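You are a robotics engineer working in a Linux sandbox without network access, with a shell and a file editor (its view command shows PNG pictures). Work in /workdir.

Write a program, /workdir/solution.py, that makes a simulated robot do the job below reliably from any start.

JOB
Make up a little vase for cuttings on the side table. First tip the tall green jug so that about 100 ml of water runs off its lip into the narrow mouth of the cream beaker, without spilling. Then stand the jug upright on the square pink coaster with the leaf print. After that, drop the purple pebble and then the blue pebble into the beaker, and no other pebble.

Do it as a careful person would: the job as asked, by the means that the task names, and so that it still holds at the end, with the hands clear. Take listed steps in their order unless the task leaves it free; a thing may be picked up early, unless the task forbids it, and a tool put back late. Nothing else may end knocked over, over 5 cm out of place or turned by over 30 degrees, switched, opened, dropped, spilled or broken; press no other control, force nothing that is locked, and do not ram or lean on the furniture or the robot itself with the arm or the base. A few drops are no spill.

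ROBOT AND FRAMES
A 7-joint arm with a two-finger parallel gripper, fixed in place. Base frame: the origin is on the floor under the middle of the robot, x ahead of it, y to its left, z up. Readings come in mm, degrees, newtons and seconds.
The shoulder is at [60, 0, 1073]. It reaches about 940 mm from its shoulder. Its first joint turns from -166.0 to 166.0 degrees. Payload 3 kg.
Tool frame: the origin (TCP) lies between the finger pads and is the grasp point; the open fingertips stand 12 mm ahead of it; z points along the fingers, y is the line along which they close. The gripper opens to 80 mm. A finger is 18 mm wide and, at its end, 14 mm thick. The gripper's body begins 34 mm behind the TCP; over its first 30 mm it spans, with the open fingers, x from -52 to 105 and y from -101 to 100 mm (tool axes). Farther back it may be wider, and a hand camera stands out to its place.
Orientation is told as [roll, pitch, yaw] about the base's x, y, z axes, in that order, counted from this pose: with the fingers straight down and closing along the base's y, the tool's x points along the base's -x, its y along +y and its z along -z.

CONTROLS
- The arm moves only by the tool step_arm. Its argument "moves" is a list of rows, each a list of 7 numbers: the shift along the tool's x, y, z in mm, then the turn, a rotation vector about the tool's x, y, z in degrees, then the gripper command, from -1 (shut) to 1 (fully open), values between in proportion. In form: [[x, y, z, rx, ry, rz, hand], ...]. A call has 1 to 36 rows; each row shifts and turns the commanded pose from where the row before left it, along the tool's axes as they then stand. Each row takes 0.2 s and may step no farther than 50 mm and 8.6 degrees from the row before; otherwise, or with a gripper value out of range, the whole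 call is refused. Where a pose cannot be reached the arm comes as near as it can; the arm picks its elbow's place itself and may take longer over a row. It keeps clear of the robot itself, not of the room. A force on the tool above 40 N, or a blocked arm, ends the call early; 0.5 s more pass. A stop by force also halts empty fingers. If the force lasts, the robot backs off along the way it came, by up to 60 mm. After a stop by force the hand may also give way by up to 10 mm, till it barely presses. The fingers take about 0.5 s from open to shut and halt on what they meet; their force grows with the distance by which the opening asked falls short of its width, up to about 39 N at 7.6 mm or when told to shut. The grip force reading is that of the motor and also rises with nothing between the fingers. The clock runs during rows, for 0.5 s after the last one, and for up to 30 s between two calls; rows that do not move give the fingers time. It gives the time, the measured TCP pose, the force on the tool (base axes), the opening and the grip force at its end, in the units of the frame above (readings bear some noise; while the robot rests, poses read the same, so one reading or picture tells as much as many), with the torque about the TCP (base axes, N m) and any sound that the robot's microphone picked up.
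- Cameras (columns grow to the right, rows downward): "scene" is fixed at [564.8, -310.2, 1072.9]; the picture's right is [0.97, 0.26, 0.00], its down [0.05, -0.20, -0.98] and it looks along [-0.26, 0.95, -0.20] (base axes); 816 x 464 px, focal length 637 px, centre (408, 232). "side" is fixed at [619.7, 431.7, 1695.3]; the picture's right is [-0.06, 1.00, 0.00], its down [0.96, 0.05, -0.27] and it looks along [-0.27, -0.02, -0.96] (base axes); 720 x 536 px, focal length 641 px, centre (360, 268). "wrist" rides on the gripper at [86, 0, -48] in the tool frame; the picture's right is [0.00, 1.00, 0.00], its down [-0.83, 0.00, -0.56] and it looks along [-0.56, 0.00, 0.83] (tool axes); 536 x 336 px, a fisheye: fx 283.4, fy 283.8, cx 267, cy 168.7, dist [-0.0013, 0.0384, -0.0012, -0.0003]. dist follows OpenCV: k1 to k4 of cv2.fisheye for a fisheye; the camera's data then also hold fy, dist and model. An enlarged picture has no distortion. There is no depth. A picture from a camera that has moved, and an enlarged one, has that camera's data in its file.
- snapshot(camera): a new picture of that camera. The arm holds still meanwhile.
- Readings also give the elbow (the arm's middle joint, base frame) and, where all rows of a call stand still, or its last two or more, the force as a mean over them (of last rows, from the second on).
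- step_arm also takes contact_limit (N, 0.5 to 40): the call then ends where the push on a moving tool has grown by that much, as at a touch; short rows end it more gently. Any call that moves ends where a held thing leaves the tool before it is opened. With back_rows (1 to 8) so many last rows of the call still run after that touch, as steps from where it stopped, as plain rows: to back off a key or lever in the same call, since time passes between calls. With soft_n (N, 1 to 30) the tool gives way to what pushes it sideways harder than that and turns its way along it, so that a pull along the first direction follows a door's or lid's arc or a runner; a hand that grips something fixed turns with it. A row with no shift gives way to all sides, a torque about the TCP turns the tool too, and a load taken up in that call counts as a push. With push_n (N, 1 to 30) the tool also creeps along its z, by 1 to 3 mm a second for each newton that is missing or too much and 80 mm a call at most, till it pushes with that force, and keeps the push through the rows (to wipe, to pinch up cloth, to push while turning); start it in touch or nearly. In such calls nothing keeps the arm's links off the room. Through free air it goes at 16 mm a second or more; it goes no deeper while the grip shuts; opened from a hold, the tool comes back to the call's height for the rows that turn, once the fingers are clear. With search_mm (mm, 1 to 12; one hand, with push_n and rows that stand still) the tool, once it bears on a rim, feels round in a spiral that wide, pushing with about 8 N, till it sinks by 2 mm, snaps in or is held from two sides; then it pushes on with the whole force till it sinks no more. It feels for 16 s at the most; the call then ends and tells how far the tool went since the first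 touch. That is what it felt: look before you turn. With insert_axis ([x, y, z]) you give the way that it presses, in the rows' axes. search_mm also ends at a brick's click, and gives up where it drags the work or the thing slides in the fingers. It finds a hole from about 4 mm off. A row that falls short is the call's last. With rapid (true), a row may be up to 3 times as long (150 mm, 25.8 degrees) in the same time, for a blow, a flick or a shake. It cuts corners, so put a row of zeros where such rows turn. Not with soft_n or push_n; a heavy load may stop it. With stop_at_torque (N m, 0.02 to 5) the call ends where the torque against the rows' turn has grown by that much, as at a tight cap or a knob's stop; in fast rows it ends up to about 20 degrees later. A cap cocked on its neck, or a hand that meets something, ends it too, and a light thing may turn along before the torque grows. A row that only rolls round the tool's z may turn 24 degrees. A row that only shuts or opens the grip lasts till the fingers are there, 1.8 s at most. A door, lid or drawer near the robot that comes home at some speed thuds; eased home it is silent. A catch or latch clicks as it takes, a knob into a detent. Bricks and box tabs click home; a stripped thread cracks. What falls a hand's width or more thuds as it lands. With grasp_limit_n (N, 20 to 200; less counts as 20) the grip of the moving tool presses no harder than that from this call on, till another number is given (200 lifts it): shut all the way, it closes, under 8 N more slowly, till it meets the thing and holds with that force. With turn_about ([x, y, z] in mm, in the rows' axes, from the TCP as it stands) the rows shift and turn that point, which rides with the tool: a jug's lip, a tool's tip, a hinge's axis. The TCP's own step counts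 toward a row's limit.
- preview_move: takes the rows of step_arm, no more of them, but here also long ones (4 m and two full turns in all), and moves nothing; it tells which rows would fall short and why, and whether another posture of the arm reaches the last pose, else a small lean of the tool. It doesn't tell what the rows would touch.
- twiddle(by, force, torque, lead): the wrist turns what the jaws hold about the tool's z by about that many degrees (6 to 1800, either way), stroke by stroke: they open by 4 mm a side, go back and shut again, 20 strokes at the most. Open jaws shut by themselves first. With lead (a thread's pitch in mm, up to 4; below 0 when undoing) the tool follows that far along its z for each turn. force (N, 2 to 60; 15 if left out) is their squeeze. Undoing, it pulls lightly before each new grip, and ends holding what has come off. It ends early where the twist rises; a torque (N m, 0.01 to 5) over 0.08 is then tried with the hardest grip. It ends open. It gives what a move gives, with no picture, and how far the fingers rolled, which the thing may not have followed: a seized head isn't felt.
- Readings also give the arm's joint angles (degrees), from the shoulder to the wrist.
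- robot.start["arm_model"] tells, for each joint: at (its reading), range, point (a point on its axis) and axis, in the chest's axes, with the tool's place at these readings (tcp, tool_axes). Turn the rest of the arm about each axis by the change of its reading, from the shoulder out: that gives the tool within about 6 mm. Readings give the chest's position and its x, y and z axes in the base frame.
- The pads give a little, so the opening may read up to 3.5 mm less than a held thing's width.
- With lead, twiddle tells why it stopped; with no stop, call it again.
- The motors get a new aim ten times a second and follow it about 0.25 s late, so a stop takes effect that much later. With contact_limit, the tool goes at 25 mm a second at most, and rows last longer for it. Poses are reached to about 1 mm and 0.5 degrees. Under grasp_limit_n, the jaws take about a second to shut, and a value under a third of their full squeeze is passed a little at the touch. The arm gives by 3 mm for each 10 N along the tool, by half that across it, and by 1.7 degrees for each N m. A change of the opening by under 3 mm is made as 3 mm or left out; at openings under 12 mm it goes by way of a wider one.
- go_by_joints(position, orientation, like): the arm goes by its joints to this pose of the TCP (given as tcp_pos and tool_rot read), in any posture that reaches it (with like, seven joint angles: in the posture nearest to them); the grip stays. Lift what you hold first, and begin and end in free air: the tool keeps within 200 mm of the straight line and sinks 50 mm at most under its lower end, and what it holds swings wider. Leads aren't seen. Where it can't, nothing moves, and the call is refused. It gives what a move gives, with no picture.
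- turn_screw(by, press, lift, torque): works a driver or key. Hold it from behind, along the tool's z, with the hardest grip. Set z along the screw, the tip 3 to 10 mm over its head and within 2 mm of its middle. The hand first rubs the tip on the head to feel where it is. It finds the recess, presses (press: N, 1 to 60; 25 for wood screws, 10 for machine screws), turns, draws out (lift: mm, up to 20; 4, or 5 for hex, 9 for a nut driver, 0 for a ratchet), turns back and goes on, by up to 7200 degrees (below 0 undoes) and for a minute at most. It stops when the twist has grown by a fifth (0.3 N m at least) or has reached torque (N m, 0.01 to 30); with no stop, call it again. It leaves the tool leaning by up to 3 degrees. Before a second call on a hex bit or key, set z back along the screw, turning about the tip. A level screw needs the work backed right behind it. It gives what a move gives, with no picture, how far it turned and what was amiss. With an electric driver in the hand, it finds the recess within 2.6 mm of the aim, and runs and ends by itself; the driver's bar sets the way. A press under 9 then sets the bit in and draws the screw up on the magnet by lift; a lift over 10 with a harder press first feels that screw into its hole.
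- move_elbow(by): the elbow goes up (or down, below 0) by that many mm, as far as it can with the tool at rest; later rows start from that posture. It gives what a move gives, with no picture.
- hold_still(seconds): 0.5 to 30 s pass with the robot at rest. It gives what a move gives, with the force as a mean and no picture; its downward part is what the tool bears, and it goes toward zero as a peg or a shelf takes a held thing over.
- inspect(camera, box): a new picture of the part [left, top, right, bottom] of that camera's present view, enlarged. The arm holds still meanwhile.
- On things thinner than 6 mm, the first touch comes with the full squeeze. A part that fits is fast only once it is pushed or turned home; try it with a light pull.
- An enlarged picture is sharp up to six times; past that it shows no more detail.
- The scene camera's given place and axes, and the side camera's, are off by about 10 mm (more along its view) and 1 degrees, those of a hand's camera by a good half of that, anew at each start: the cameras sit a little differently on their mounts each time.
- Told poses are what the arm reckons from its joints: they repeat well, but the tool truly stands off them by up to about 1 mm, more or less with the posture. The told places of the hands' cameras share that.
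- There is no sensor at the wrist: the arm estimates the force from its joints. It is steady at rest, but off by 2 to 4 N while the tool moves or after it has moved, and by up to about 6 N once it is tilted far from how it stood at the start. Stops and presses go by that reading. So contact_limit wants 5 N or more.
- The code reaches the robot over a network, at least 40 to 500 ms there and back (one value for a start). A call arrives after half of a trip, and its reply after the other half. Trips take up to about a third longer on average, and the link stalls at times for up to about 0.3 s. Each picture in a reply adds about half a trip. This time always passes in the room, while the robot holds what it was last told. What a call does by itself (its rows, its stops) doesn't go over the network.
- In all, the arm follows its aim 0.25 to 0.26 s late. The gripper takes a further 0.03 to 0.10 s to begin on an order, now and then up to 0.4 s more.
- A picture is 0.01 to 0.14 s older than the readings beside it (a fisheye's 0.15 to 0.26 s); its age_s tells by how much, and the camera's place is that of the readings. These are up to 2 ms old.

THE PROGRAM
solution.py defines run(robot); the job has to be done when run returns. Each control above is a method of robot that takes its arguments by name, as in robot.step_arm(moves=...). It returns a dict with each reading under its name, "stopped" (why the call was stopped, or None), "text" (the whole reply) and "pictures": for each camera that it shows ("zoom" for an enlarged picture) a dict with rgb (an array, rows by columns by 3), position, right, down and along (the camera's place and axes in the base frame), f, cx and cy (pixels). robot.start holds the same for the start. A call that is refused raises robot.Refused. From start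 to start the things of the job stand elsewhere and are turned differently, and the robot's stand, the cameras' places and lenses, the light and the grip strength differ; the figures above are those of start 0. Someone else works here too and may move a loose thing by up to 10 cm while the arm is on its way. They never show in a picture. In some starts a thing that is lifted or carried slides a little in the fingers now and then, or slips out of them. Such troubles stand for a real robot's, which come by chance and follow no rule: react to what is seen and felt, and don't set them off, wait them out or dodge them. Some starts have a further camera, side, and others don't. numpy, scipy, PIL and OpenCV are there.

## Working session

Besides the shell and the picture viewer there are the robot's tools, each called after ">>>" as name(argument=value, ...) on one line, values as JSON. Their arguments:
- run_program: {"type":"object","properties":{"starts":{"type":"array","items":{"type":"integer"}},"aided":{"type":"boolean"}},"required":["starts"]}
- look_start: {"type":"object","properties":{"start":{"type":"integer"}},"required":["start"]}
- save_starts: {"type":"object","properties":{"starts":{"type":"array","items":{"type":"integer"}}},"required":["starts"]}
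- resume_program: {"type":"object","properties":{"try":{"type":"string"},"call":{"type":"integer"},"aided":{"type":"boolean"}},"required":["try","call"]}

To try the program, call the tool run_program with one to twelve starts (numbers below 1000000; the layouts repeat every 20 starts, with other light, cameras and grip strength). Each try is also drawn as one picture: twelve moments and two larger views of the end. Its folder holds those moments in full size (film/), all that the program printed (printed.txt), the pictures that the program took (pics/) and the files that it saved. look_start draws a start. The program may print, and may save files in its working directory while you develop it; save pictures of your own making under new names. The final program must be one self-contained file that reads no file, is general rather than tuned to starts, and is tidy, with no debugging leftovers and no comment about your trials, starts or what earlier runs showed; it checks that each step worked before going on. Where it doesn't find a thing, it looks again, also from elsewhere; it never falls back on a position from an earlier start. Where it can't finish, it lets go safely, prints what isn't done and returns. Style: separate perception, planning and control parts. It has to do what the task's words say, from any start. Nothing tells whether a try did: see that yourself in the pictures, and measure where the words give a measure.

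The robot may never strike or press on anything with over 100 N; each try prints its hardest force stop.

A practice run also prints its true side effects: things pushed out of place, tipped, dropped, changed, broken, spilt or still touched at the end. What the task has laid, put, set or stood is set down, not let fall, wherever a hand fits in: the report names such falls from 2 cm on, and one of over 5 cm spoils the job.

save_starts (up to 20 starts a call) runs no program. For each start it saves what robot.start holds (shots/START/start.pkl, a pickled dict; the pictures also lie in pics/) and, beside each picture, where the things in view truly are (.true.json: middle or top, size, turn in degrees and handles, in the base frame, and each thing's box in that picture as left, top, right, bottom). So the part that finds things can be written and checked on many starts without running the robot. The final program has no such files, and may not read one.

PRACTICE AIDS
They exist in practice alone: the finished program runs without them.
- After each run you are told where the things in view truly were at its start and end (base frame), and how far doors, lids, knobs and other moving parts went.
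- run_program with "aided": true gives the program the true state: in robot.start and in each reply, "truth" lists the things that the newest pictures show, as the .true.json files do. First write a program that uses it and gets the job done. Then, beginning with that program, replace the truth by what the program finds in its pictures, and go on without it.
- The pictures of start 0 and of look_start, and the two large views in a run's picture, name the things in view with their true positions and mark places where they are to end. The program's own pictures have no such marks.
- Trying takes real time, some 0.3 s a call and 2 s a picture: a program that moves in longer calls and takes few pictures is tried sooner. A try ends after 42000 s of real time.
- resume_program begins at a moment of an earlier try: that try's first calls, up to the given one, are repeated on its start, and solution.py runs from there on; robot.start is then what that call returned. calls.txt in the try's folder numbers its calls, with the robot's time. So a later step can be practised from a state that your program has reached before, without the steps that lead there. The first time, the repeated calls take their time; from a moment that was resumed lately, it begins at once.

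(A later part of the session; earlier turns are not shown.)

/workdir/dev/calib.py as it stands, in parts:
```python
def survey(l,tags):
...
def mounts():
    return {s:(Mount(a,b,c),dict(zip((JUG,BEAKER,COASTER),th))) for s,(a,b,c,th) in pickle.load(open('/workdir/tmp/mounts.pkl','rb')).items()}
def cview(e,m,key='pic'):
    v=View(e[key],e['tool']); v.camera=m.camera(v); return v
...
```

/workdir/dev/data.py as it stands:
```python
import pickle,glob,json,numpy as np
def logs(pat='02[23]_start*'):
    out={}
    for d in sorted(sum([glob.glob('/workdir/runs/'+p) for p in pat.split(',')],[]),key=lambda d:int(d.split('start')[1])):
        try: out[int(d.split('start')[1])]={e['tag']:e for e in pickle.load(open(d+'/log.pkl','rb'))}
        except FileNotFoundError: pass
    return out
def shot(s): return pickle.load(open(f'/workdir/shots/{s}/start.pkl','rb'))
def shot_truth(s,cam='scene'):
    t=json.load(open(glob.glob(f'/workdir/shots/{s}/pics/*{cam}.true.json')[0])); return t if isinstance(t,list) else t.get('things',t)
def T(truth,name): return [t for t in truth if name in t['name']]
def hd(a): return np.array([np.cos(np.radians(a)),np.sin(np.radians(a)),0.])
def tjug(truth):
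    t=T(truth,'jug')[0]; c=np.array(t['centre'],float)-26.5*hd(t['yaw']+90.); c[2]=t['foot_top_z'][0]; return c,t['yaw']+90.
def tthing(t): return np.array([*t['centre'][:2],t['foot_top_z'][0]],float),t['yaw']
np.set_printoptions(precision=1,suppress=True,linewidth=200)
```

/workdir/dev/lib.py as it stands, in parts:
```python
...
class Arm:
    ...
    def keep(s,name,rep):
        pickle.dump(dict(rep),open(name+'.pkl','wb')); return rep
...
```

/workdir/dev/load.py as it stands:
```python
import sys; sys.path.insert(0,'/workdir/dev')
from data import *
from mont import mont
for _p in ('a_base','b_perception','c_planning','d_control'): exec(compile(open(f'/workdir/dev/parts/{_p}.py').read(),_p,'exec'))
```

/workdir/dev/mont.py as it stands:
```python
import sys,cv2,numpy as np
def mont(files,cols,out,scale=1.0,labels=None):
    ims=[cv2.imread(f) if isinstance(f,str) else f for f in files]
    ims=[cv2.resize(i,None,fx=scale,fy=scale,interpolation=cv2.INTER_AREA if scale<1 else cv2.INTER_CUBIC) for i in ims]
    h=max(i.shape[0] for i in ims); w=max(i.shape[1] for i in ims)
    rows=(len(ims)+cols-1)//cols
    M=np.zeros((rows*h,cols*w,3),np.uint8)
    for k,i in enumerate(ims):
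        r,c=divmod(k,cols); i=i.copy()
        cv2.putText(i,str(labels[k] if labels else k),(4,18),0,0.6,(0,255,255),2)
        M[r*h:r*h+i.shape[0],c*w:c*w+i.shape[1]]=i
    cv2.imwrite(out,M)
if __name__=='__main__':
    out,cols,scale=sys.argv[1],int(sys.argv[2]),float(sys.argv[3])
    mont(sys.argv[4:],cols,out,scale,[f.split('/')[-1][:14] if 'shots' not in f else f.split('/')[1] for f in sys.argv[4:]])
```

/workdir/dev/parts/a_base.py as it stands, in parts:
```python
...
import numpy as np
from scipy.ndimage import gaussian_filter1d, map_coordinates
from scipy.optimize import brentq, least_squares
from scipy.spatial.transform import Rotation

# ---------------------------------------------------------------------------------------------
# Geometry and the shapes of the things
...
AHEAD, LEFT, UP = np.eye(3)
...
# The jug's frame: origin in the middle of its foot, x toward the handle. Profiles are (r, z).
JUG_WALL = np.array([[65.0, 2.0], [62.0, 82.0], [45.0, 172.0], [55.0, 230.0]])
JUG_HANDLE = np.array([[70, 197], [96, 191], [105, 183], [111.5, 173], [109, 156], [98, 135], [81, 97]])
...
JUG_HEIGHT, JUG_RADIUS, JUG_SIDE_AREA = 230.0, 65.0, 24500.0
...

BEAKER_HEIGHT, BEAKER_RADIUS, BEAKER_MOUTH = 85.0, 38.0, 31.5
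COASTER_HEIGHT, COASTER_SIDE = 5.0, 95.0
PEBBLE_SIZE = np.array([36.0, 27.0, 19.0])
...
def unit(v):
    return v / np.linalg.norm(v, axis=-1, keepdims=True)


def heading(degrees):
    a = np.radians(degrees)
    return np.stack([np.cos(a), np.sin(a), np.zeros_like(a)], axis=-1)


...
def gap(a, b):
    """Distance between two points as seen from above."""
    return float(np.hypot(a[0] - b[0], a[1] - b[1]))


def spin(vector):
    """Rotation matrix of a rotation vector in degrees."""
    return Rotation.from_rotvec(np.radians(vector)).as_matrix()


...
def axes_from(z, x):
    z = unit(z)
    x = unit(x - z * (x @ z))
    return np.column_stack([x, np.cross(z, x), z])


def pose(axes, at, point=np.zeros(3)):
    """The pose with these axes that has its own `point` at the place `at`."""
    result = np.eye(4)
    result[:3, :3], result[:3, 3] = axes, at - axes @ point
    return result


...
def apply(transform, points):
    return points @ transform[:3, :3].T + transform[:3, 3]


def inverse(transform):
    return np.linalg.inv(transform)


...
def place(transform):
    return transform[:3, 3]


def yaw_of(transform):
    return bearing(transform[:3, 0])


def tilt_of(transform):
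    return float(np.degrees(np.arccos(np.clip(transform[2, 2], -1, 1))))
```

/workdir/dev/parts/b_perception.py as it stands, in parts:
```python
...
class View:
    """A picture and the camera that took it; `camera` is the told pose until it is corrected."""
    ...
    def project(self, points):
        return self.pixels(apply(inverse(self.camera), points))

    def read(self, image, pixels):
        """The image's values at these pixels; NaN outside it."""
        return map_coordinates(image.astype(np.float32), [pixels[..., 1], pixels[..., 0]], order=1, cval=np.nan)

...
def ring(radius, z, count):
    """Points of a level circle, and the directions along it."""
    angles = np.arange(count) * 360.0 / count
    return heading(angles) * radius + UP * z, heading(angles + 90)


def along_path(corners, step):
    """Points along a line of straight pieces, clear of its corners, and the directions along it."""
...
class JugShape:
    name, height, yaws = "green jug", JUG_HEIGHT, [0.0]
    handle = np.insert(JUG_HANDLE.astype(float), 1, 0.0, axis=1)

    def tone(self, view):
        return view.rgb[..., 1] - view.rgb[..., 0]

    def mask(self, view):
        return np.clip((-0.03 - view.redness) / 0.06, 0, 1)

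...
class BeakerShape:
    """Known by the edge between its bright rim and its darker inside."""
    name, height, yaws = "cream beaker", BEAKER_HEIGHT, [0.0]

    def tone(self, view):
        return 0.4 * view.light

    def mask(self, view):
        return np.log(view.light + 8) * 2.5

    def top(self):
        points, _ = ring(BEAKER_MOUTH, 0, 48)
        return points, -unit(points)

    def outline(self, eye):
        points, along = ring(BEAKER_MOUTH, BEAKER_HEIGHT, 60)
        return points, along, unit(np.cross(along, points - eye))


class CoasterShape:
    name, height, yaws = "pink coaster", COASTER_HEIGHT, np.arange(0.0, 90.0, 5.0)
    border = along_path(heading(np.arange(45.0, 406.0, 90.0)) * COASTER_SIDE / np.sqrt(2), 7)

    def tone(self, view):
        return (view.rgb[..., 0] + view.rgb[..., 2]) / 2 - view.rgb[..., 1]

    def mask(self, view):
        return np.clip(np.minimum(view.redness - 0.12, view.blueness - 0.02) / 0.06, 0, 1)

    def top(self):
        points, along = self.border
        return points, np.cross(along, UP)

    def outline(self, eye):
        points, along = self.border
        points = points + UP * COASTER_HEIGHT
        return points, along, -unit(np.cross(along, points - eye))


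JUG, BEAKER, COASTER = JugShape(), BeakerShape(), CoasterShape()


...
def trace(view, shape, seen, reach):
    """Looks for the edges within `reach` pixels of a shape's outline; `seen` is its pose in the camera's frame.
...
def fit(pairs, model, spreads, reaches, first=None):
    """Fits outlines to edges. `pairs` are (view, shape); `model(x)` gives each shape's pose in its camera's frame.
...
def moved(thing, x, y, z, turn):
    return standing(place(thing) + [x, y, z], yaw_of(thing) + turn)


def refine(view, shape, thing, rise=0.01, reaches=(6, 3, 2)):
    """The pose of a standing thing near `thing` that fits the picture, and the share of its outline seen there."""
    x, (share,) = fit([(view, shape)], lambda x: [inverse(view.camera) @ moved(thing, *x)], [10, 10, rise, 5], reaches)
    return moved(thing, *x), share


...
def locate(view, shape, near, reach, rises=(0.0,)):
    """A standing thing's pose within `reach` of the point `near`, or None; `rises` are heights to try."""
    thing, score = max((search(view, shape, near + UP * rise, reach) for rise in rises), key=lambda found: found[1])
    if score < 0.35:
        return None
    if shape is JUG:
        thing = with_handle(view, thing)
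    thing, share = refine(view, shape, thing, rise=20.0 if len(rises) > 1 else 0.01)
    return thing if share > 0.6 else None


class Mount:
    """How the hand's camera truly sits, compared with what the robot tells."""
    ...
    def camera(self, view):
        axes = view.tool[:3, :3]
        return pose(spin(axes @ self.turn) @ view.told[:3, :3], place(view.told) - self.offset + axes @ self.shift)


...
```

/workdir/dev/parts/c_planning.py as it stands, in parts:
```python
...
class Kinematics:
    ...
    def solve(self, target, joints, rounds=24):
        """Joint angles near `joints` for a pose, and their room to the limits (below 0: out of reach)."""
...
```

```bash
cd /workdir; cat > dev/shapefit.py <<'E'
exec(open('/workdir/dev/load.py').read()); exec(open('/workdir/dev/calib.py').read())
L=logs(); M=mounts(); np.set_printoptions(precision=2)
BEAKER_MOUTH=32.4
X={s:np.zeros(19) for s in L}
for it in range(4):
  HS=np.zeros((12,12)); gS=np.zeros(12); keep={}
  for s,l in L.items():
    m0,th=M[s]; j2=locate(cview(l['F2'],m0),JUG,place(th[JUG]),40) if 'F2' in l else None
    items=[(t,sh,sh) for t in 'ABCDF' for sh in (JUG,BEAKER,COASTER)]+[(t,JUG,'J2' if j2 is not None else JUG) for t in ('F2','P','G0') if t in l]
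    V={t:View(l[t]['pic'],l[t]['tool']) for t,_,_ in items}; base={**th,'J2':j2 if j2 is not None else th[JUG]}
    def model(x):
        m=Mount(m0.shift+x[:3],m0.turn+x[3:6],m0.offset); P={k:moved(b,dx,dy,x[6],dt) for (k,b),(dx,dy,dt) in zip(base.items(),x[7:].reshape(-1,3))}
        return [inverse(m.camera(V[t]))@P[k] for t,_,k in items]
    x=X[s]; tr=[trace(V[t],sh,seen,5 if it==0 else 3) for (t,sh,_),seen in zip(items,model(x))]
    def res(x,d):
        out=[]
        for (t,sh,_),seen,(P,pl,_) in zip(items,model(x),tr):
            P=P.copy(); r=np.hypot(P[:,0],P[:,1]); u=unit(P*[1,1,0])
            if sh is JUG:
                w=(r<66)&(np.abs(r-np.interp(P[:,2],JUG_WALL[:,1],JUG_WALL[:,0]))<0.05); W=JUG_WALL+d[:8].reshape(4,2)
                q=np.interp(P[:,2],JUG_WALL[:,1],np.arange(4)); rn,zn=np.interp(q,np.arange(4),W[:,0]),np.interp(q,np.arange(4),W[:,1])
                P[w]=(u*rn[:,None]+UP*zn[:,None])[w]
            if sh is BEAKER: P+=u*d[8]+UP*d[9]
            if sh is COASTER: P+=P*[1,1,0]*d[10]/95+UP*d[11]
            out.append((unit(apply(seen,P))*pl).sum(1))
        return np.hstack(out)
    d=np.zeros(12); r=res(x,d); Jx=np.column_stack([res(x+e,d)-r for e in .01*np.eye(19)])/.01; Jd=np.column_stack([res(x,d+e)-r for e in .01*np.eye(12)])/.01
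    w=1/(1+(r/(1.5 if it==0 else .7))**2); A=(Jx.T*w)@Jx+1e-3*np.eye(19); B=(Jx.T*w)@Jd; gx=(Jx.T*w)@r; Ai=np.linalg.inv(A)
    HS+=(Jd.T*w)@Jd-B.T@Ai@B; gS+=(Jd.T*w)@r-B.T@Ai@gx; keep[s]=(Ai,B,gx,np.median(np.abs(r)))
  pr=np.eye(12)*3; pr[11,11]=1e6; d=-np.linalg.solve(HS+pr,gS)
  for s,(Ai,B,gx,_) in keep.items(): X[s]=X[s]-Ai@(gx+B@d)
  JUG_WALL=JUG_WALL+d[:8].reshape(4,2); BEAKER_MOUTH+=d[8]; BEAKER_HEIGHT+=d[9]; COASTER_SIDE+=d[10]
  CoasterShape.border=along_path(heading(np.arange(45.0, 406.0, 90.0)) * COASTER_SIDE / np.sqrt(2), 7)
  print(JUG_WALL.ravel(),round(BEAKER_MOUTH,2),round(BEAKER_HEIGHT,2),round(COASTER_SIDE,2),'med',np.mean([k[3] for k in keep.values()]).round(3),'z',np.array([place(M[s][1][JUG])[2]+X[s][6]-690 for s in L]))
E
python3 dev/shapefit.py
```

```text
[ 64.89   2.14  61.9   83.14  44.71 173.3   55.09 232.6 ] 32.38 87.64 95.07 med 0.3 z [-2.96 -3.15 -2.45 -3.   -2.85 -2.88 -2.18 -4.28 -3.44 -1.69 -3.14 -3.42 -2.18]
[ 64.89   2.42  61.92  83.37  44.7  173.6   55.08 233.12] 32.37 88.23 95.15 med 0.27 z [-3.49 -3.34 -2.84 -3.45 -3.3  -3.42 -2.72 -4.84 -4.09 -2.39 -3.52 -3.85 -2.67]
[ 64.86   2.6   61.93  83.45  44.7  173.84  55.06 233.37] 32.36 88.51 95.19 med 0.266 z [-3.75 -3.42 -3.04 -3.68 -3.54 -3.72 -2.99 -5.11 -4.36 -2.61 -3.7  -4.07 -2.93]
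[ 64.85   2.7   61.94  83.46  44.69 174.04  55.05 233.48] 32.36 88.66 95.21 med 0.263 z [-3.87 -3.45 -3.15 -3.79 -3.66 -3.87 -3.12 -5.21 -4.48 -2.73 -3.78 -4.18 -3.05]
```

```bash
cd /workdir; python3 - <<'E'
p='/workdir/dev/parts/a_base.py'; s=open(p).read()
s=s.replace("[[65.0, 2.0], [62.0, 82.0], [45.0, 172.0], [55.0, 230.0]]","[[65.0, 0.5], [62.0, 80.5], [44.7, 170.2], [55.0, 230.0]]").replace("85.0, 38.0, 31.5","85.0, 38.0, 32.4")
open(p,'w').write(s)
p='/workdir/dev/parts/b_perception.py'; s=open(p).read()
s=s.replace("points = points + UP * COASTER_HEIGHT\n","points = points + UP * self.height\n").replace('"pink coaster", COASTER_HEIGHT, np','"pink coaster", COASTER_HEIGHT / 4, np')
s+='''def held_jug(view, held):
    """The jug's pose in the tool's frame, near the pose `held`, and the share of its outline seen there.

    The jug turns about the pinch and slides between the pads, but cannot move across them.
    """
    def slipped(x):
        return pose(spin(x[:3]), x[3:]) @ held

    tool = inverse(view.camera) @ view.tool
    x, (share,) = fit([(view, JUG)], lambda x: [tool @ slipped(x)], [0.7, 0.7, 0.7, 0.5, 0.1, 0.5], (16, 10, 5, 3, 2))
    return slipped(x), share


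'''
open(p,'w').write(s)
E
cat > tmp/t.py <<'E'
exec(open('/workdir/dev/load.py').read()); exec(open('/workdir/dev/calib.py').read())
L=logs(); M={}
for s,l in L.items():
    tr=l['C']['truth']; J,jy=tjug(tr); B,_=tthing(T(tr,'beaker')[0]); C,cy=tthing(T(tr,'coaster')[0])
    m,th,sh=survey(l,'ABCDF'); M[s]=(m.shift,m.turn,m.offset,[th[k] for k in (JUG,BEAKER,COASTER)]); j=th[JUG]
    o=f'{s} J {place(j)-J} B {(place(th[BEAKER])-B)[:2]} C {(place(th[COASTER])-C)[:2]}'
    if 'F2' in l: j=locate(cview(l['F2'],m),JUG,place(j),40)
    for t in ('P','G0'):
        v=cview(l[t],m); j2,sh=refine(v,JUG,j,rise=3); o+=f' {t} {spin(-UP*yaw_of(j))@(place(j2)-place(j))} {sh:.2f} '
    print(o); held0=inverse(l['G0']['tool'])@j; o='    '; held=held0
    for t in ('G0','G1','L0','L1','K','Q','KC','S1'):
        if t not in l: continue
        v=cview(l[t],m); held,sh=held_jug(v,held0); w=v.tool@held; tj=T(l[t]['truth'],'jug')[0]
        o+=f"{t} {tilt_of(v.tool@held0):.1f}/{tilt_of(w):.1f}/{tj['tilt']} {sh:.2f} " +(f"{apply(w,np.array([26.5,0,115]))-tj['centre']} " if t in ('G0','Q') else '')
    print(o)
pickle.dump(M,open('/workdir/tmp/mounts.pkl','wb'))
E
python3 tmp/t.py
```

```text
0 J [ 0.7  0.4 -0.3] B [0.2 0.3] C [1.2 1.7] P [-1.   0.7  0.2] 1.00  G0 [0.7 0.8 0.4] 0.87 
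    G0 0.0/0.6/0 0.87 [1.4 0.5 0.4] G1 0.2/0.1/0 0.85 L0 13.6/13.5/14 0.84 L1 39.3/39.5/40 0.89 K 73.4/73.0/74 0.84 Q 76.2/75.6/76 0.85 [ 1.   4.  -4.9] KC 69.8/69.6/70 0.87 S1 18.7/18.7/19 0.78 
3 J [ 0.6 -0.5 -1.3] B [-1.4 -0.2] C [0.7 1.5] P [-1.  -0.5  2.2] 0.94  G0 [-1.8 -0.8  2.9] 0.69 
    G0 0.0/1.0/0 0.68 [ 1.8  0.1 -0.1] G1 0.3/0.9/0 0.58 L0 13.4/12.8/14 0.68 L1 39.3/39.1/40 0.79 K 73.8/72.7/74 0.79 Q 75.2/73.9/75 0.69 [ 0.1  0.7 -2. ] KC 69.6/68.9/70 0.83 S1 18.1/18.3/19 0.79 
4 J [ 0.1  1.5 -0.3] B [-0.1  1.7] C [0.8 3. ] P [-1.9 -0.9  2.2] 0.88  G0 [ 0.3 -0.2  0.8] 0.80 
    G0 0.0/0.6/0 0.79 [1.  2.5 0.4] G1 0.2/0.8/0 0.64 L0 13.7/13.1/14 0.82 L1 39.3/39.5/40 0.78 K 73.8/73.1/75 0.80 Q 75.8/74.5/76 0.79 [-0.6  1.3 -1.7] KC 69.7/68.8/70 0.79 S1 18.1/18.4/19 0.83 
5 J [ 0.1 -0.2 -0.6] B [ 0.  -1.5] C [ 0.9 -0.4] P [-1.  -0.5  0.8] 0.97  G0 [ 0.1 -0.3  0. ] 0.89 
    G0 0.0/0.1/0 0.90 [-0.  -0.  -0.5] G1 0.1/0.5/0 0.85 L0 14.1/13.8/14 0.85 L1 39.4/39.5/40 0.84 K 73.8/73.1/74 0.84 Q 75.2/74.1/75 0.73 [ 0.3 -0.9 -1.6] KC 69.9/69.5/70 0.74 S1 18.1/19.5/19 0.74 
6 J [-0.5  0.1 -0.5] B [-0.8 -0.8] C [0.4 1.2] P [-1.6 -0.1  1. ] 0.94  G0 [-0.5 -0.   0.8] 0.81 
    G0 0.0/0.3/0 0.82 [-0.6  0.4 -0.1] G1 0.4/0.2/0 0.80 L0 13.6/13.6/14 0.82 L1 39.3/40.0/40 0.83 K 73.8/73.6/73 0.79 Q 75.4/74.1/74 0.75 [-0.9 -0.9 -0.6] KC 69.2/69.3/69 0.84 S1 18.6/21.0/20 0.78 
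7 J [0.8 0.7 0.4] B [-0.4  0.7] C [0.7 2.8] P [-1.5  2.5 -0.6] 0.91  G0 [ 0.8  1.7 -0.9] 0.91 
    G0 0.0/0.3/0 0.91 [-0.3 -1.1 -0.2] G1 0.3/0.5/0 0.80 L0 13.7/14.3/14 0.83 L1 39.7/40.9/40 0.84 K 73.4/73.1/73 0.82 Q 75.3/74.6/74 0.83 [1.  0.3 0.5] KC 69.4/69.0/69 0.85 S1 18.1/19.6/19 0.80 
8 J [1.5 0.2 0.1] B [ 0.9 -0.6] C [2.2 1.7] P [-0.4 -1.5  0.7] 1.00  G0 [ 0.4 -0.9 -0. ] 0.88 
    G0 0.0/0.1/0 0.89 [0.9 0.7 0.1] G1 0.3/0.1/0 0.80 L0 13.6/13.5/14 0.82 L1 40.1/40.6/41 0.82 K 73.2/73.2/74 0.82 Q 75.4/75.0/76 0.77 [ 0.2  0.9 -0.9] KC 69.4/69.7/69 0.63 S1 18.4/21.2/20 0.65 
10 J [-0.8 -0.2 -1.1] B [-1.2  0.6] C [-0.1  0.4] P [-2.7  2.   1.2] 0.99  G0 [-0.8  1.9  0.4] 0.90 
    G0 0.0/0.1/0 0.87 [ 0.3 -1.1 -1. ] G1 0.5/0.3/0 0.87 L0 14.2/14.5/14 0.84 L1 39.0/38.9/40 0.86 K 73.2/72.6/74 0.83 Q 75.7/75.4/76 0.84 [ 0.9  4.2 -5. ] KC 69.8/69.9/70 0.82 S1 18.4/18.3/19 0.75 
11 J [ 0.6  0.5 -0.7] B [-0.4 -0.1] C [0.6 1.8] P [-0.8  0.  -0.1] 0.99  G0 [-0.2  0.2 -0.2] 0.91 
    G0 0.0/0.2/0 0.90 [ 0.1 -0.2 -0.9] G1 0.2/0.2/0 0.86 L0 13.7/14.2/14 0.90 L1 39.5/40.6/40 0.90 K 74.2/74.0/74 0.91 Q 75.2/75.2/75 0.88 [-0.5 -0.1 -1.1] KC 69.8/70.0/70 0.89 
13 J [ 1.3 -0.5  1.1] B [-0.  -0.2] C [2.1 2.1] P [-0.   0.4 -1.4] 0.99  G0 [-0.8  0.4 -0.4] 0.65 
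    G0 0.0/0.7/0 0.63 [-0.3 -0.5  0.4] G1 0.3/0.9/0 0.56 L0 13.6/14.5/14 0.65 L1 39.2/40.8/40 0.79 K 73.5/74.2/73 0.78 Q 75.9/75.8/75 0.70 [ 0.1 -0.2  1.5] KC 69.4/69.8/69 0.77 S1 18.5/20.3/20 0.82 
15 J [ 0.2  0.8 -0.9] B [-0.5  0.2] C [1.2 1.4] P [-1.8 -0.2  1.6] 0.91  G0 [ 0.7 -0.2  0.2] 0.80 
    G0 0.0/0.6/0 0.80 [ 0.6  1.2 -0.3] G1 0.3/0.6/0 0.75 L0 13.7/13.2/14 0.80 L1 39.4/39.3/40 0.85 K 74.5/73.3/74 0.85 Q 74.6/72.8/74 0.85 [-0.4  0.3 -0.7] KC 69.5/68.2/69 0.82 S1 18.7/19.2/20 0.70 
16 J [ 0.1 -0.3 -1.1] B [0.4 0.7] C [1.6 1.2] P [-1.6  0.6  1.4] 1.00  G0 [-0.5  0.7  0.5] 0.86 
    G0 0.0/0.1/0 0.85 [ 0.4  0.1 -0.9] G1 0.2/0.3/0 0.81 L0 14.0/13.9/14 0.82 L1 39.5/40.1/40 0.84 K 73.7/73.7/74 0.84 Q 75.1/75.4/75 0.79 [ 0.1 -0.9  0.1] KC 69.5/70.2/70 0.84 S1 18.2/18.8/19 0.89 
18 J [-0.   0.2  0.6] B [0.  0.2] C [1.6 1.7] P [-0.9 -0.7  0.2] 0.93  G0 [-0.1 -1.  -0. ] 0.79 
    G0 0.0/0.1/0 0.81 [0.1 0.4 0.6] G1 0.2/0.5/0 0.76 L0 13.6/14.0/14 0.82 L1 39.5/40.5/40 0.82 K 73.9/75.7/75 0.82 Q 75.4/76.4/76 0.84 [ 0.4 -1.4  2.9] KC 69.6/70.5/70 0.82 S1 18.6/19.5/19 0.76 
```

```bash
cd /workdir
python3 - <<'E'
p='/workdir/dev/parts/b_perception.py'; s=open(p).read()
s=s.replace('"pink coaster", COASTER_HEIGHT / 4, np','"pink coaster", COASTER_HEIGHT, np')
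s+='''def waterline(view, vessel, inside, wetness, levels):
    """The height at which a vessel's inner wall, with the profile `inside`, comes out of the water.

    Gives the height and by how much the image `wetness` falls there.
    """
    eye = apply(inverse(vessel), place(view.camera))
    wall = heading(np.arange(0.0, 360.0, 4.0))[:, None] * np.interp(levels, *inside.T[::-1])[:, None] + UP * levels[:, None]
    tones = view.read(wetness, view.project(apply(vessel, wall)))
    open_view = np.isfinite(tones)
    for radius, z in inside[-2:]:
        crossing = wall + (eye - wall) * (z - wall[..., 2:]) / (eye[2] - wall[..., 2:])
        open_view &= (np.hypot(crossing[..., 0], crossing[..., 1]) < radius - 1) | (wall[..., 2] > z)
    step = levels[1] - levels[0]
    fall = -gaussian_filter1d(np.nan_to_num(tones), 1.0 / step, axis=1, order=1, mode="nearest") * 2.5 / step
    fall *= minimum_filter1d(open_view, int(5 / step), axis=1)
    overall = gaussian_filter1d(fall.sum(axis=0) / np.maximum(open_view.sum(axis=0), 25), 1.0 / step)
    close = fall * (np.abs(levels - levels[overall.argmax()]) < 6)
    heights = levels[close.argmax(axis=1)][close.max(axis=1) > 0.4 * overall.max()]
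    return (trim_mean(heights, 0.2) if len(heights) else 0.0), overall.max()


'''
open(p,'w').write(s)
p='/workdir/dev/parts/a_base.py'; s=open(p).read()
s=s.replace("import gaussian_filter1d, map_coordinates","import gaussian_filter1d, map_coordinates, minimum_filter1d").replace("from scipy.spatial.transform import Rotation\n","from scipy.spatial.transform import Rotation\nfrom scipy.stats import trim_mean\n")
open(p,'w').write(s)
E
cat > tmp/t.py <<'E'
exec(open('/workdir/dev/load.py').read()); exec(open('/workdir/dev/calib.py').read())
L=logs(); M=mounts(); ims=[]
for s,l in L.items():
    m,th=M[s]; v=cview(l['F'],m,'zoom'); j,sh=refine(v,JUG,th[JUG],rise=3,reaches=(12,6,3)); o=f'{s} {place(j)-place(th[JUG])} {sh:.2f}'
    ins=JUG_WALL-[2.5,0]
    h,c=waterline(v,j,ins,v.redness,np.arange(-20,70,.25)); o+=f' level {h:.2f} {c:.3f}'
    for t in ('F','F2','A'):
        if t in l:
            v=cview(l[t],m); j=locate(v,JUG,place(th[JUG]),40); j,sh=refine(v,JUG,j,rise=3); h,c=waterline(v,j,ins,v.redness,np.arange(-20,70,.25)); o+=f' {t} {h:.2f} {c:.3f}'
    print(o)
    if s in (0,4,15): v=cview(l['F'],m,'zoom'); ims.append(cv2.resize(np.clip(v.rgb[130:430,120:420,::-1]*2,0,255).astype(np.uint8),None,fx=2,fy=2))
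mont(ims,3,'/workdir/tmp/a.png',0.9)
E
python3 tmp/t.py
```

```text
0 [-0.2 -0.4  0.1] 0.94 level -1.77 0.013 F 23.82 0.008 A -14.10 0.006
3 [-0.2  0.   0. ] 0.91 level -1.68 0.011 F 14.66 0.008 A -4.90 0.008
4 [-0.7  0.6 -1.6] 0.74 level -0.49 0.012 F -3.15 0.008 F2 -3.55 0.008 A -14.55 0.006
5 [-0.4 -0.1  0.1] 0.85 level -2.30 0.015 F -1.69 0.007 A -15.67 0.008Traceback (most recent call last):
  File "/workdir/tmp/t.py", line 4, in <module>
    m,th=M[s]; v=cview(l['F'],m,'zoom'); j,sh=refine(v,JUG,th[JUG],rise=3,reaches=(12,6,3)); o=f'{s} {place(j)-place(th[JUG])} {sh:.2f}'
                 ~~~~~^^^^^^^^^^^^^^^^^
  File "<string>", line 16, in cview
KeyError: 'zoom'
```

View /workdir/tmp/a.png

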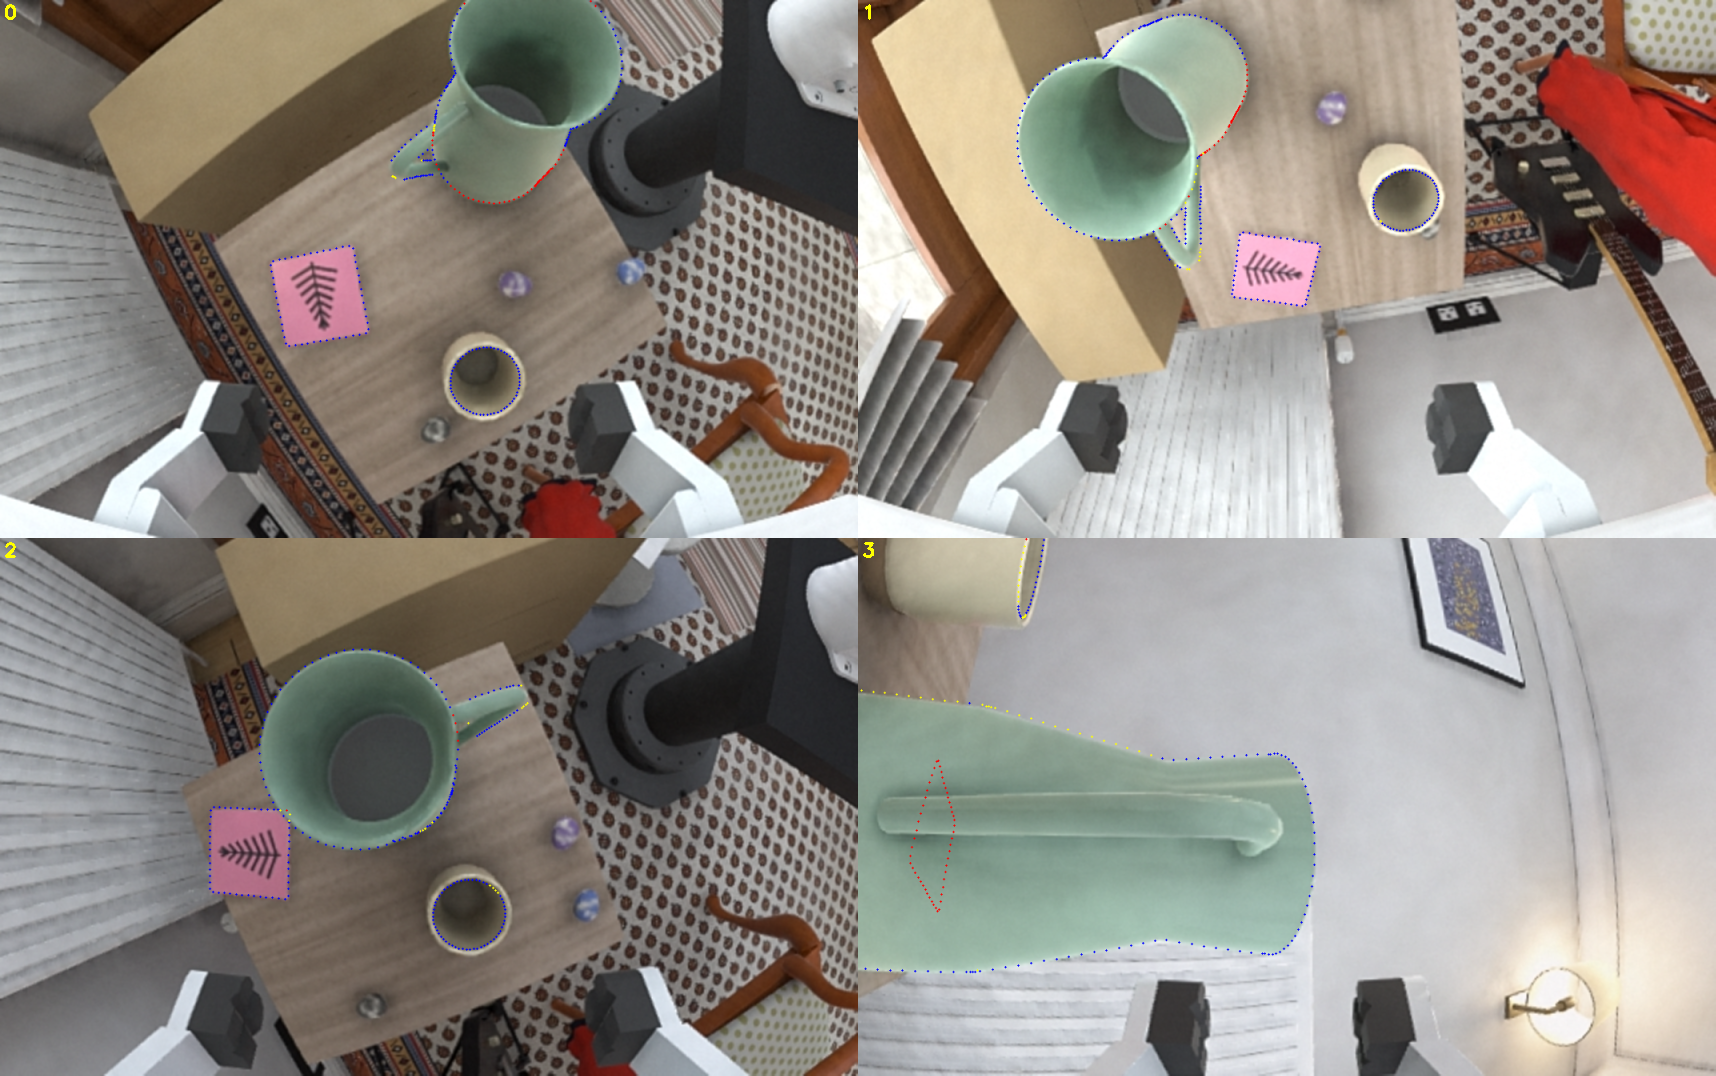

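```bash
cd /workdir; cat > tmp/t.py <<'E'
exec(open('/workdir/dev/load.py').read()); exec(open('/workdir/dev/calib.py').read())
L=logs('023_start*'); M=mounts(); ims=[]
for s in (0,4,15):
    l=L[s]; m,th=M[s]; v=cview(l['F'],m,'zoom'); ims.append(cv2.resize(np.clip(v.rgb[130:430,120:420,::-1]*1.7,0,255).astype(np.uint8),None,fx=2,fy=2,interpolation=cv2.INTER_CUBIC))
for s in (0,4,15):
    l=L[s]; m,th=M[s]; v=cview(l['B'],m); c=v.project(place(th[JUG])+UP*150).astype(int); a=v.rgb[max(0,c[1]-75):,c[0]-75:,::-1][:150,:150]; ims.append(cv2.resize(np.clip(a*1.5,0,255).astype(np.uint8),None,fx=4,fy=4,interpolation=cv2.INTER_CUBIC))
mont(ims,3,'/workdir/tmp/a.png',0.8)
np.set_printoptions(precision=0)
for s in (0,4,15,11):
    l=L[s]; m,th=M[s]; v=cview(l['F'],m,'zoom'); j,sh=refine(v,JUG,th[JUG],rise=3,reaches=(12,6,3))
    rs=np.arange(55,70,1.); P=heading(np.arange(0,360.,4))[:,None]*rs[:,None]+UP*25; px=v.project(apply(j,P))
    print(s,[np.median(v.read(v.rgb[...,c],px),0) for c in range(2)])
E
python3 tmp/t.py
```

```text
0 [array([70., 70., 69., 67., 80., 80., 80., 86., 87., 88., 90., 91., 91., 91., 91.], dtype=float32), array([ 72.,  72.,  72.,  71.,  90.,  92.,  93., 104., 106., 108., 110., 110., 112., 112., 113.], dtype=float32)]
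4 [array([106., 105., 105., 106., 113., 128., 128., 139., 141., 144., 146., 146., 145., 148., 149.], dtype=float32), array([109., 109., 109., 111., 124., 149., 151., 164., 167., 171., 173., 173., 173., 175., 177.], dtype=float32)]
15 [array([62., 62., 61., 64., 77., 77., 84., 88., 90., 91., 92., 94., 95., 95., 94.], dtype=float32), array([ 68.,  68.,  68.,  71.,  92.,  96., 104., 110., 111., 113., 115., 117., 118., 119., 119.], dtype=float32)]
11 [array([ 68.,  68.,  67.,  67.,  82.,  80.,  89.,  98.,  98., 100., 101., 102., 103., 104., 103.], dtype=float32), array([ 71.,  70.,  70.,  73.,  94.,  97., 109., 118., 120., 121., 123., 125., 126., 126., 125.], dtype=float32)]
```

View /workdir/tmp/a.png

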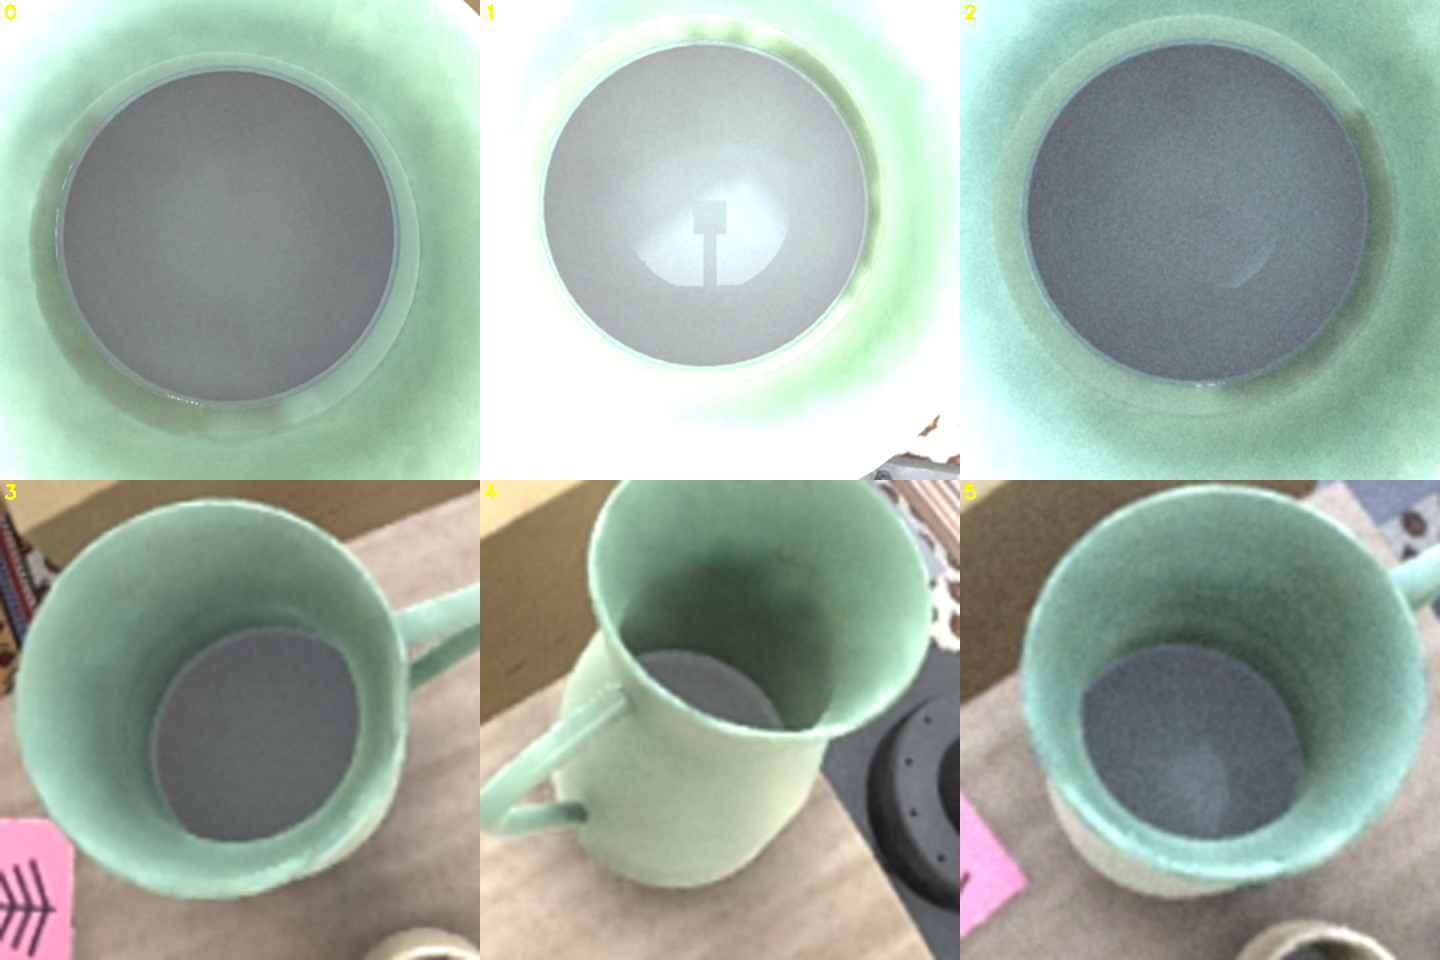

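```bash
cd /workdir
python3 - <<'E'
p='/workdir/dev/parts/b_perception.py'; s=open(p).read()
s=s.replace('''JUG, BEAKER, COASTER = JugShape(), BeakerShape(), CoasterShape()
''','''class PebbleShape:
    """`hue` is the sign of the redness that comes with the pebble's blueness, or 0 for a pebble without colour."""
    height, yaws, reaches = PEBBLE_SIZE[2] / 2, np.arange(0.0, 180.0, 15.0), (6, 4, 4)

    def __init__(self, colour, hue):
        self.name, self.hue = colour + " pebble", hue

    def tone(self, view):
        return 150 * (view.blueness - 0.6 * view.redness * (self.hue <= 0))

    def mask(self, view):
        vivid = (view.blueness > 0.16) & (view.redness < 0.9 * view.blueness) & (view.light > 60)
        amount, red = (cv2.GaussianBlur(part.astype(np.float32), (0, 0), 7) for part in (vivid, vivid * view.redness))
        if self.hue == 0:
            return np.clip((view.blueness - view.redness + 0.17) / 0.08, 0, 1) * (amount < 0.01)
        return np.clip((view.blueness + 0.06) / 0.15, 0, 1) * (amount > 0.02) * (self.hue * (red - 0.01 * amount) > 0)

    def top(self):
        points, _ = ring(1.0, 0, 32)
        return points * PEBBLE_SIZE / 2, unit(points / PEBBLE_SIZE)

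    def outline(self, eye):
        half, middle = PEBBLE_SIZE / 2, UP * self.height
        axes = axes_from((eye - middle) / half, AHEAD)
        points, along = (part @ axes.T * half for part in ring(1.0, 0, 32))
        return points + middle, unit(along), -unit(np.cross(along, points + middle - eye))


JUG, BEAKER, COASTER = JugShape(), BeakerShape(), CoasterShape()
PURPLE, BLUE, GREY = PebbleShape("purple", 1), PebbleShape("blue", -1), PebbleShape("grey", 0)
''')
s=s.replace('name, height, yaws = "green jug", JUG_HEIGHT, [0.0]','name, height, yaws, reaches = "green jug", JUG_HEIGHT, [0.0], (6, 3, 2)')
s=s.replace('name, height, yaws = "cream beaker", BEAKER_HEIGHT, [0.0]','name, height, yaws, reaches = "cream beaker", BEAKER_HEIGHT, [0.0], (4, 3, 2)')
s=s.replace('name, height, yaws = "pink coaster", COASTER_HEIGHT, np.arange(0.0, 90.0, 5.0)','name, height, yaws, reaches = "pink coaster", COASTER_HEIGHT, np.arange(0.0, 90.0, 5.0), (5, 3, 2)')
s=s.replace("def refine(view, shape, thing, rise=0.01, reaches=(6, 3, 2)):","def refine(view, shape, thing, rise=0.01, reaches=None):").replace("[10, 10, rise, 5], reaches)","[10, 10, rise, 5],\n                      reaches or shape.reaches)")
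s=s.replace("return thing if share > 0.6 else None","locate.dbg=(score,share)\n    return thing if share > 0.6 else None").replace("    if score < 0.35:","    locate.dbg=(score,0)\n    if score < 0.35:")
open(p,'w').write(s)
E
cat > tmp/t.py <<'E'
exec(open('/workdir/dev/load.py').read()); exec(open('/workdir/dev/calib.py').read())
L=logs(); M=mounts(); import collections; res=collections.defaultdict(list)
for s,l in L.items():
    m,th=M[s]; P0=[tthing(t) for t in T(l['B']['truth'],'pebble')]+[tthing(t) for e in l.values() for t in T(e['truth'],'pebble')[2:]][:1]; o=f'{s}: '
    for t in ('A','C','V','N0','M0','N1','M1','Z1'):
        if t not in l: continue
        v=cview(l[t],m); tr=[tthing(x) for x in T(l[t]['truth'],'pebble')]
        for k,sh in enumerate((PURPLE,BLUE,GREY)):
            if t[0]=='M' and k!=int(t[1]): continue
            p=locate(v,sh,place(th[BEAKER]),330); d=np.round(locate.dbg,2)
            gone=(k==0 and t in('N1','M1','Z1')) or (k==1 and t=='Z1')
            if p is None:
                if not gone: o+=f'[{t} {sh.name[:4]} miss {d[0]:.2f} {d[1]:.2f}] '
                else: res['gone'].append(d)
                continue
            q=min(tr+P0[2:],key=lambda q:gap(q[0],place(p))); e=gap(q[0],place(p))
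            if e>6 or gone or (k<len(P0) and gap(P0[k][0],place(p))>6): o+=f'[{t} {sh.name[:4]} BAD {e:.0f} {place(p)[:2]} {d[0]:.2f} {d[1]:.2f}] '
            else: res[t[0]+str(k==2)].append([e,abs((yaw_of(p)-q[1]+90)%180-90),*d])
    print(o)
np.set_printoptions(precision=2)
for k,a in res.items(): print(k,len(a),np.mean(a,0),np.max(a,0),np.min(a,0))
E
python3 tmp/t.py
```

```text
0: [N1 grey BAD 5 [419.7 522.4] 0.77 0.72] 
3: 
4: [N1 grey BAD 188 [235.  578.9] 0.71 0.66] 
5: 
6: [V grey miss 0.68 0.47] [N0 grey BAD 229 [274.7 839.4] 0.68 0.66] [N1 purp BAD 283 [655.4 448.9] 0.64 0.62] [N1 grey BAD 145 [189.  619.7] 0.74 0.69] [Z1 grey BAD 286 [280.1 933.3] 0.80 0.72] 
7: 
8: [Z1 blue BAD 2 [572.5 445.4] 0.94 1.00] 
10: [C purp miss 0.00 0.00] [N0 blue miss 0.78 0.53] 
11: 
13: [V blue miss 0.95 0.25] [N1 purp BAD 1 [620.3 270.3] 0.92 1.00] [Z1 purp BAD 2 [620.8 270.3] 0.89 0.94] 
15: [A grey BAD 160 [466.9 687.2] 0.79 0.81] [C grey BAD 138 [508.4 655.2] 0.79 0.75] [V blue miss 0.71 0.41] [V grey BAD 116 [486.9 639.1] 0.72 0.75] [N0 grey BAD 280 [225.6 684.7] 0.67 0.69] [N1 grey BAD 158 [355.1 648. ] 0.75 0.72] [Z1 purp BAD 73 [431.1 595.4] 0.68 0.66] [Z1 grey miss 0.67 0.59] 
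16: [V blue BAD 9 [369.8 388.5] 0.84 0.66] [N1 grey BAD 4 [478.5 477.7] 0.81 0.66] 
18: [V blue miss 0.00 0.00] [N1 grey miss 0.71 0.56] 
AFalse 26 [1.34 5.05 0.91 1.  ] [ 2.64 14.86  0.95  1.  ] [0.19 0.67 0.72 0.94]
ATrue 12 [ 1.44 23.92  0.91  1.  ] [ 2.35 43.77  0.95  1.  ] [ 0.65 13.83  0.85  0.97]
CFalse 25 [1.28 4.93 0.92 1.  ] [ 2.28 13.92  0.95  1.  ] [0.34 0.19 0.76 0.97]
CTrue 12 [ 1.46 14.27  0.93  0.99] [ 2.72 28.13  0.96  1.  ] [0.62 1.37 0.8  0.97]
VFalse 20 [1.14 6.73 0.92 0.99] [ 2.53 39.68  0.95  1.  ] [0.24 0.13 0.83 0.94]
VTrue 10 [ 1.44 15.13  0.94  1.  ] [ 2.74 29.    0.96  1.  ] [0.05 1.67 0.9  0.97]
NFalse 30 [1.07 4.33 0.94 0.99] [2.56 9.95 0.96 1.  ] [0.2  0.28 0.87 0.94]
NTrue 12 [ 1.66 14.79  0.92  0.98] [ 3.16 26.99  0.96  1.  ] [0.54 2.53 0.8  0.91]
MFalse 20 [1.29 8.51 0.92 0.87] [ 2.58 44.21  0.95  0.97] [0.55 1.27 0.84 0.75]
gone 22 [0.2  0.14] [0.85 0.59] [0. 0.]
ZTrue 7 [1.04 7.06 0.95 1.  ] [ 2.7  15.13  0.96  1.  ] [0.34 0.4  0.9  1.  ]
```

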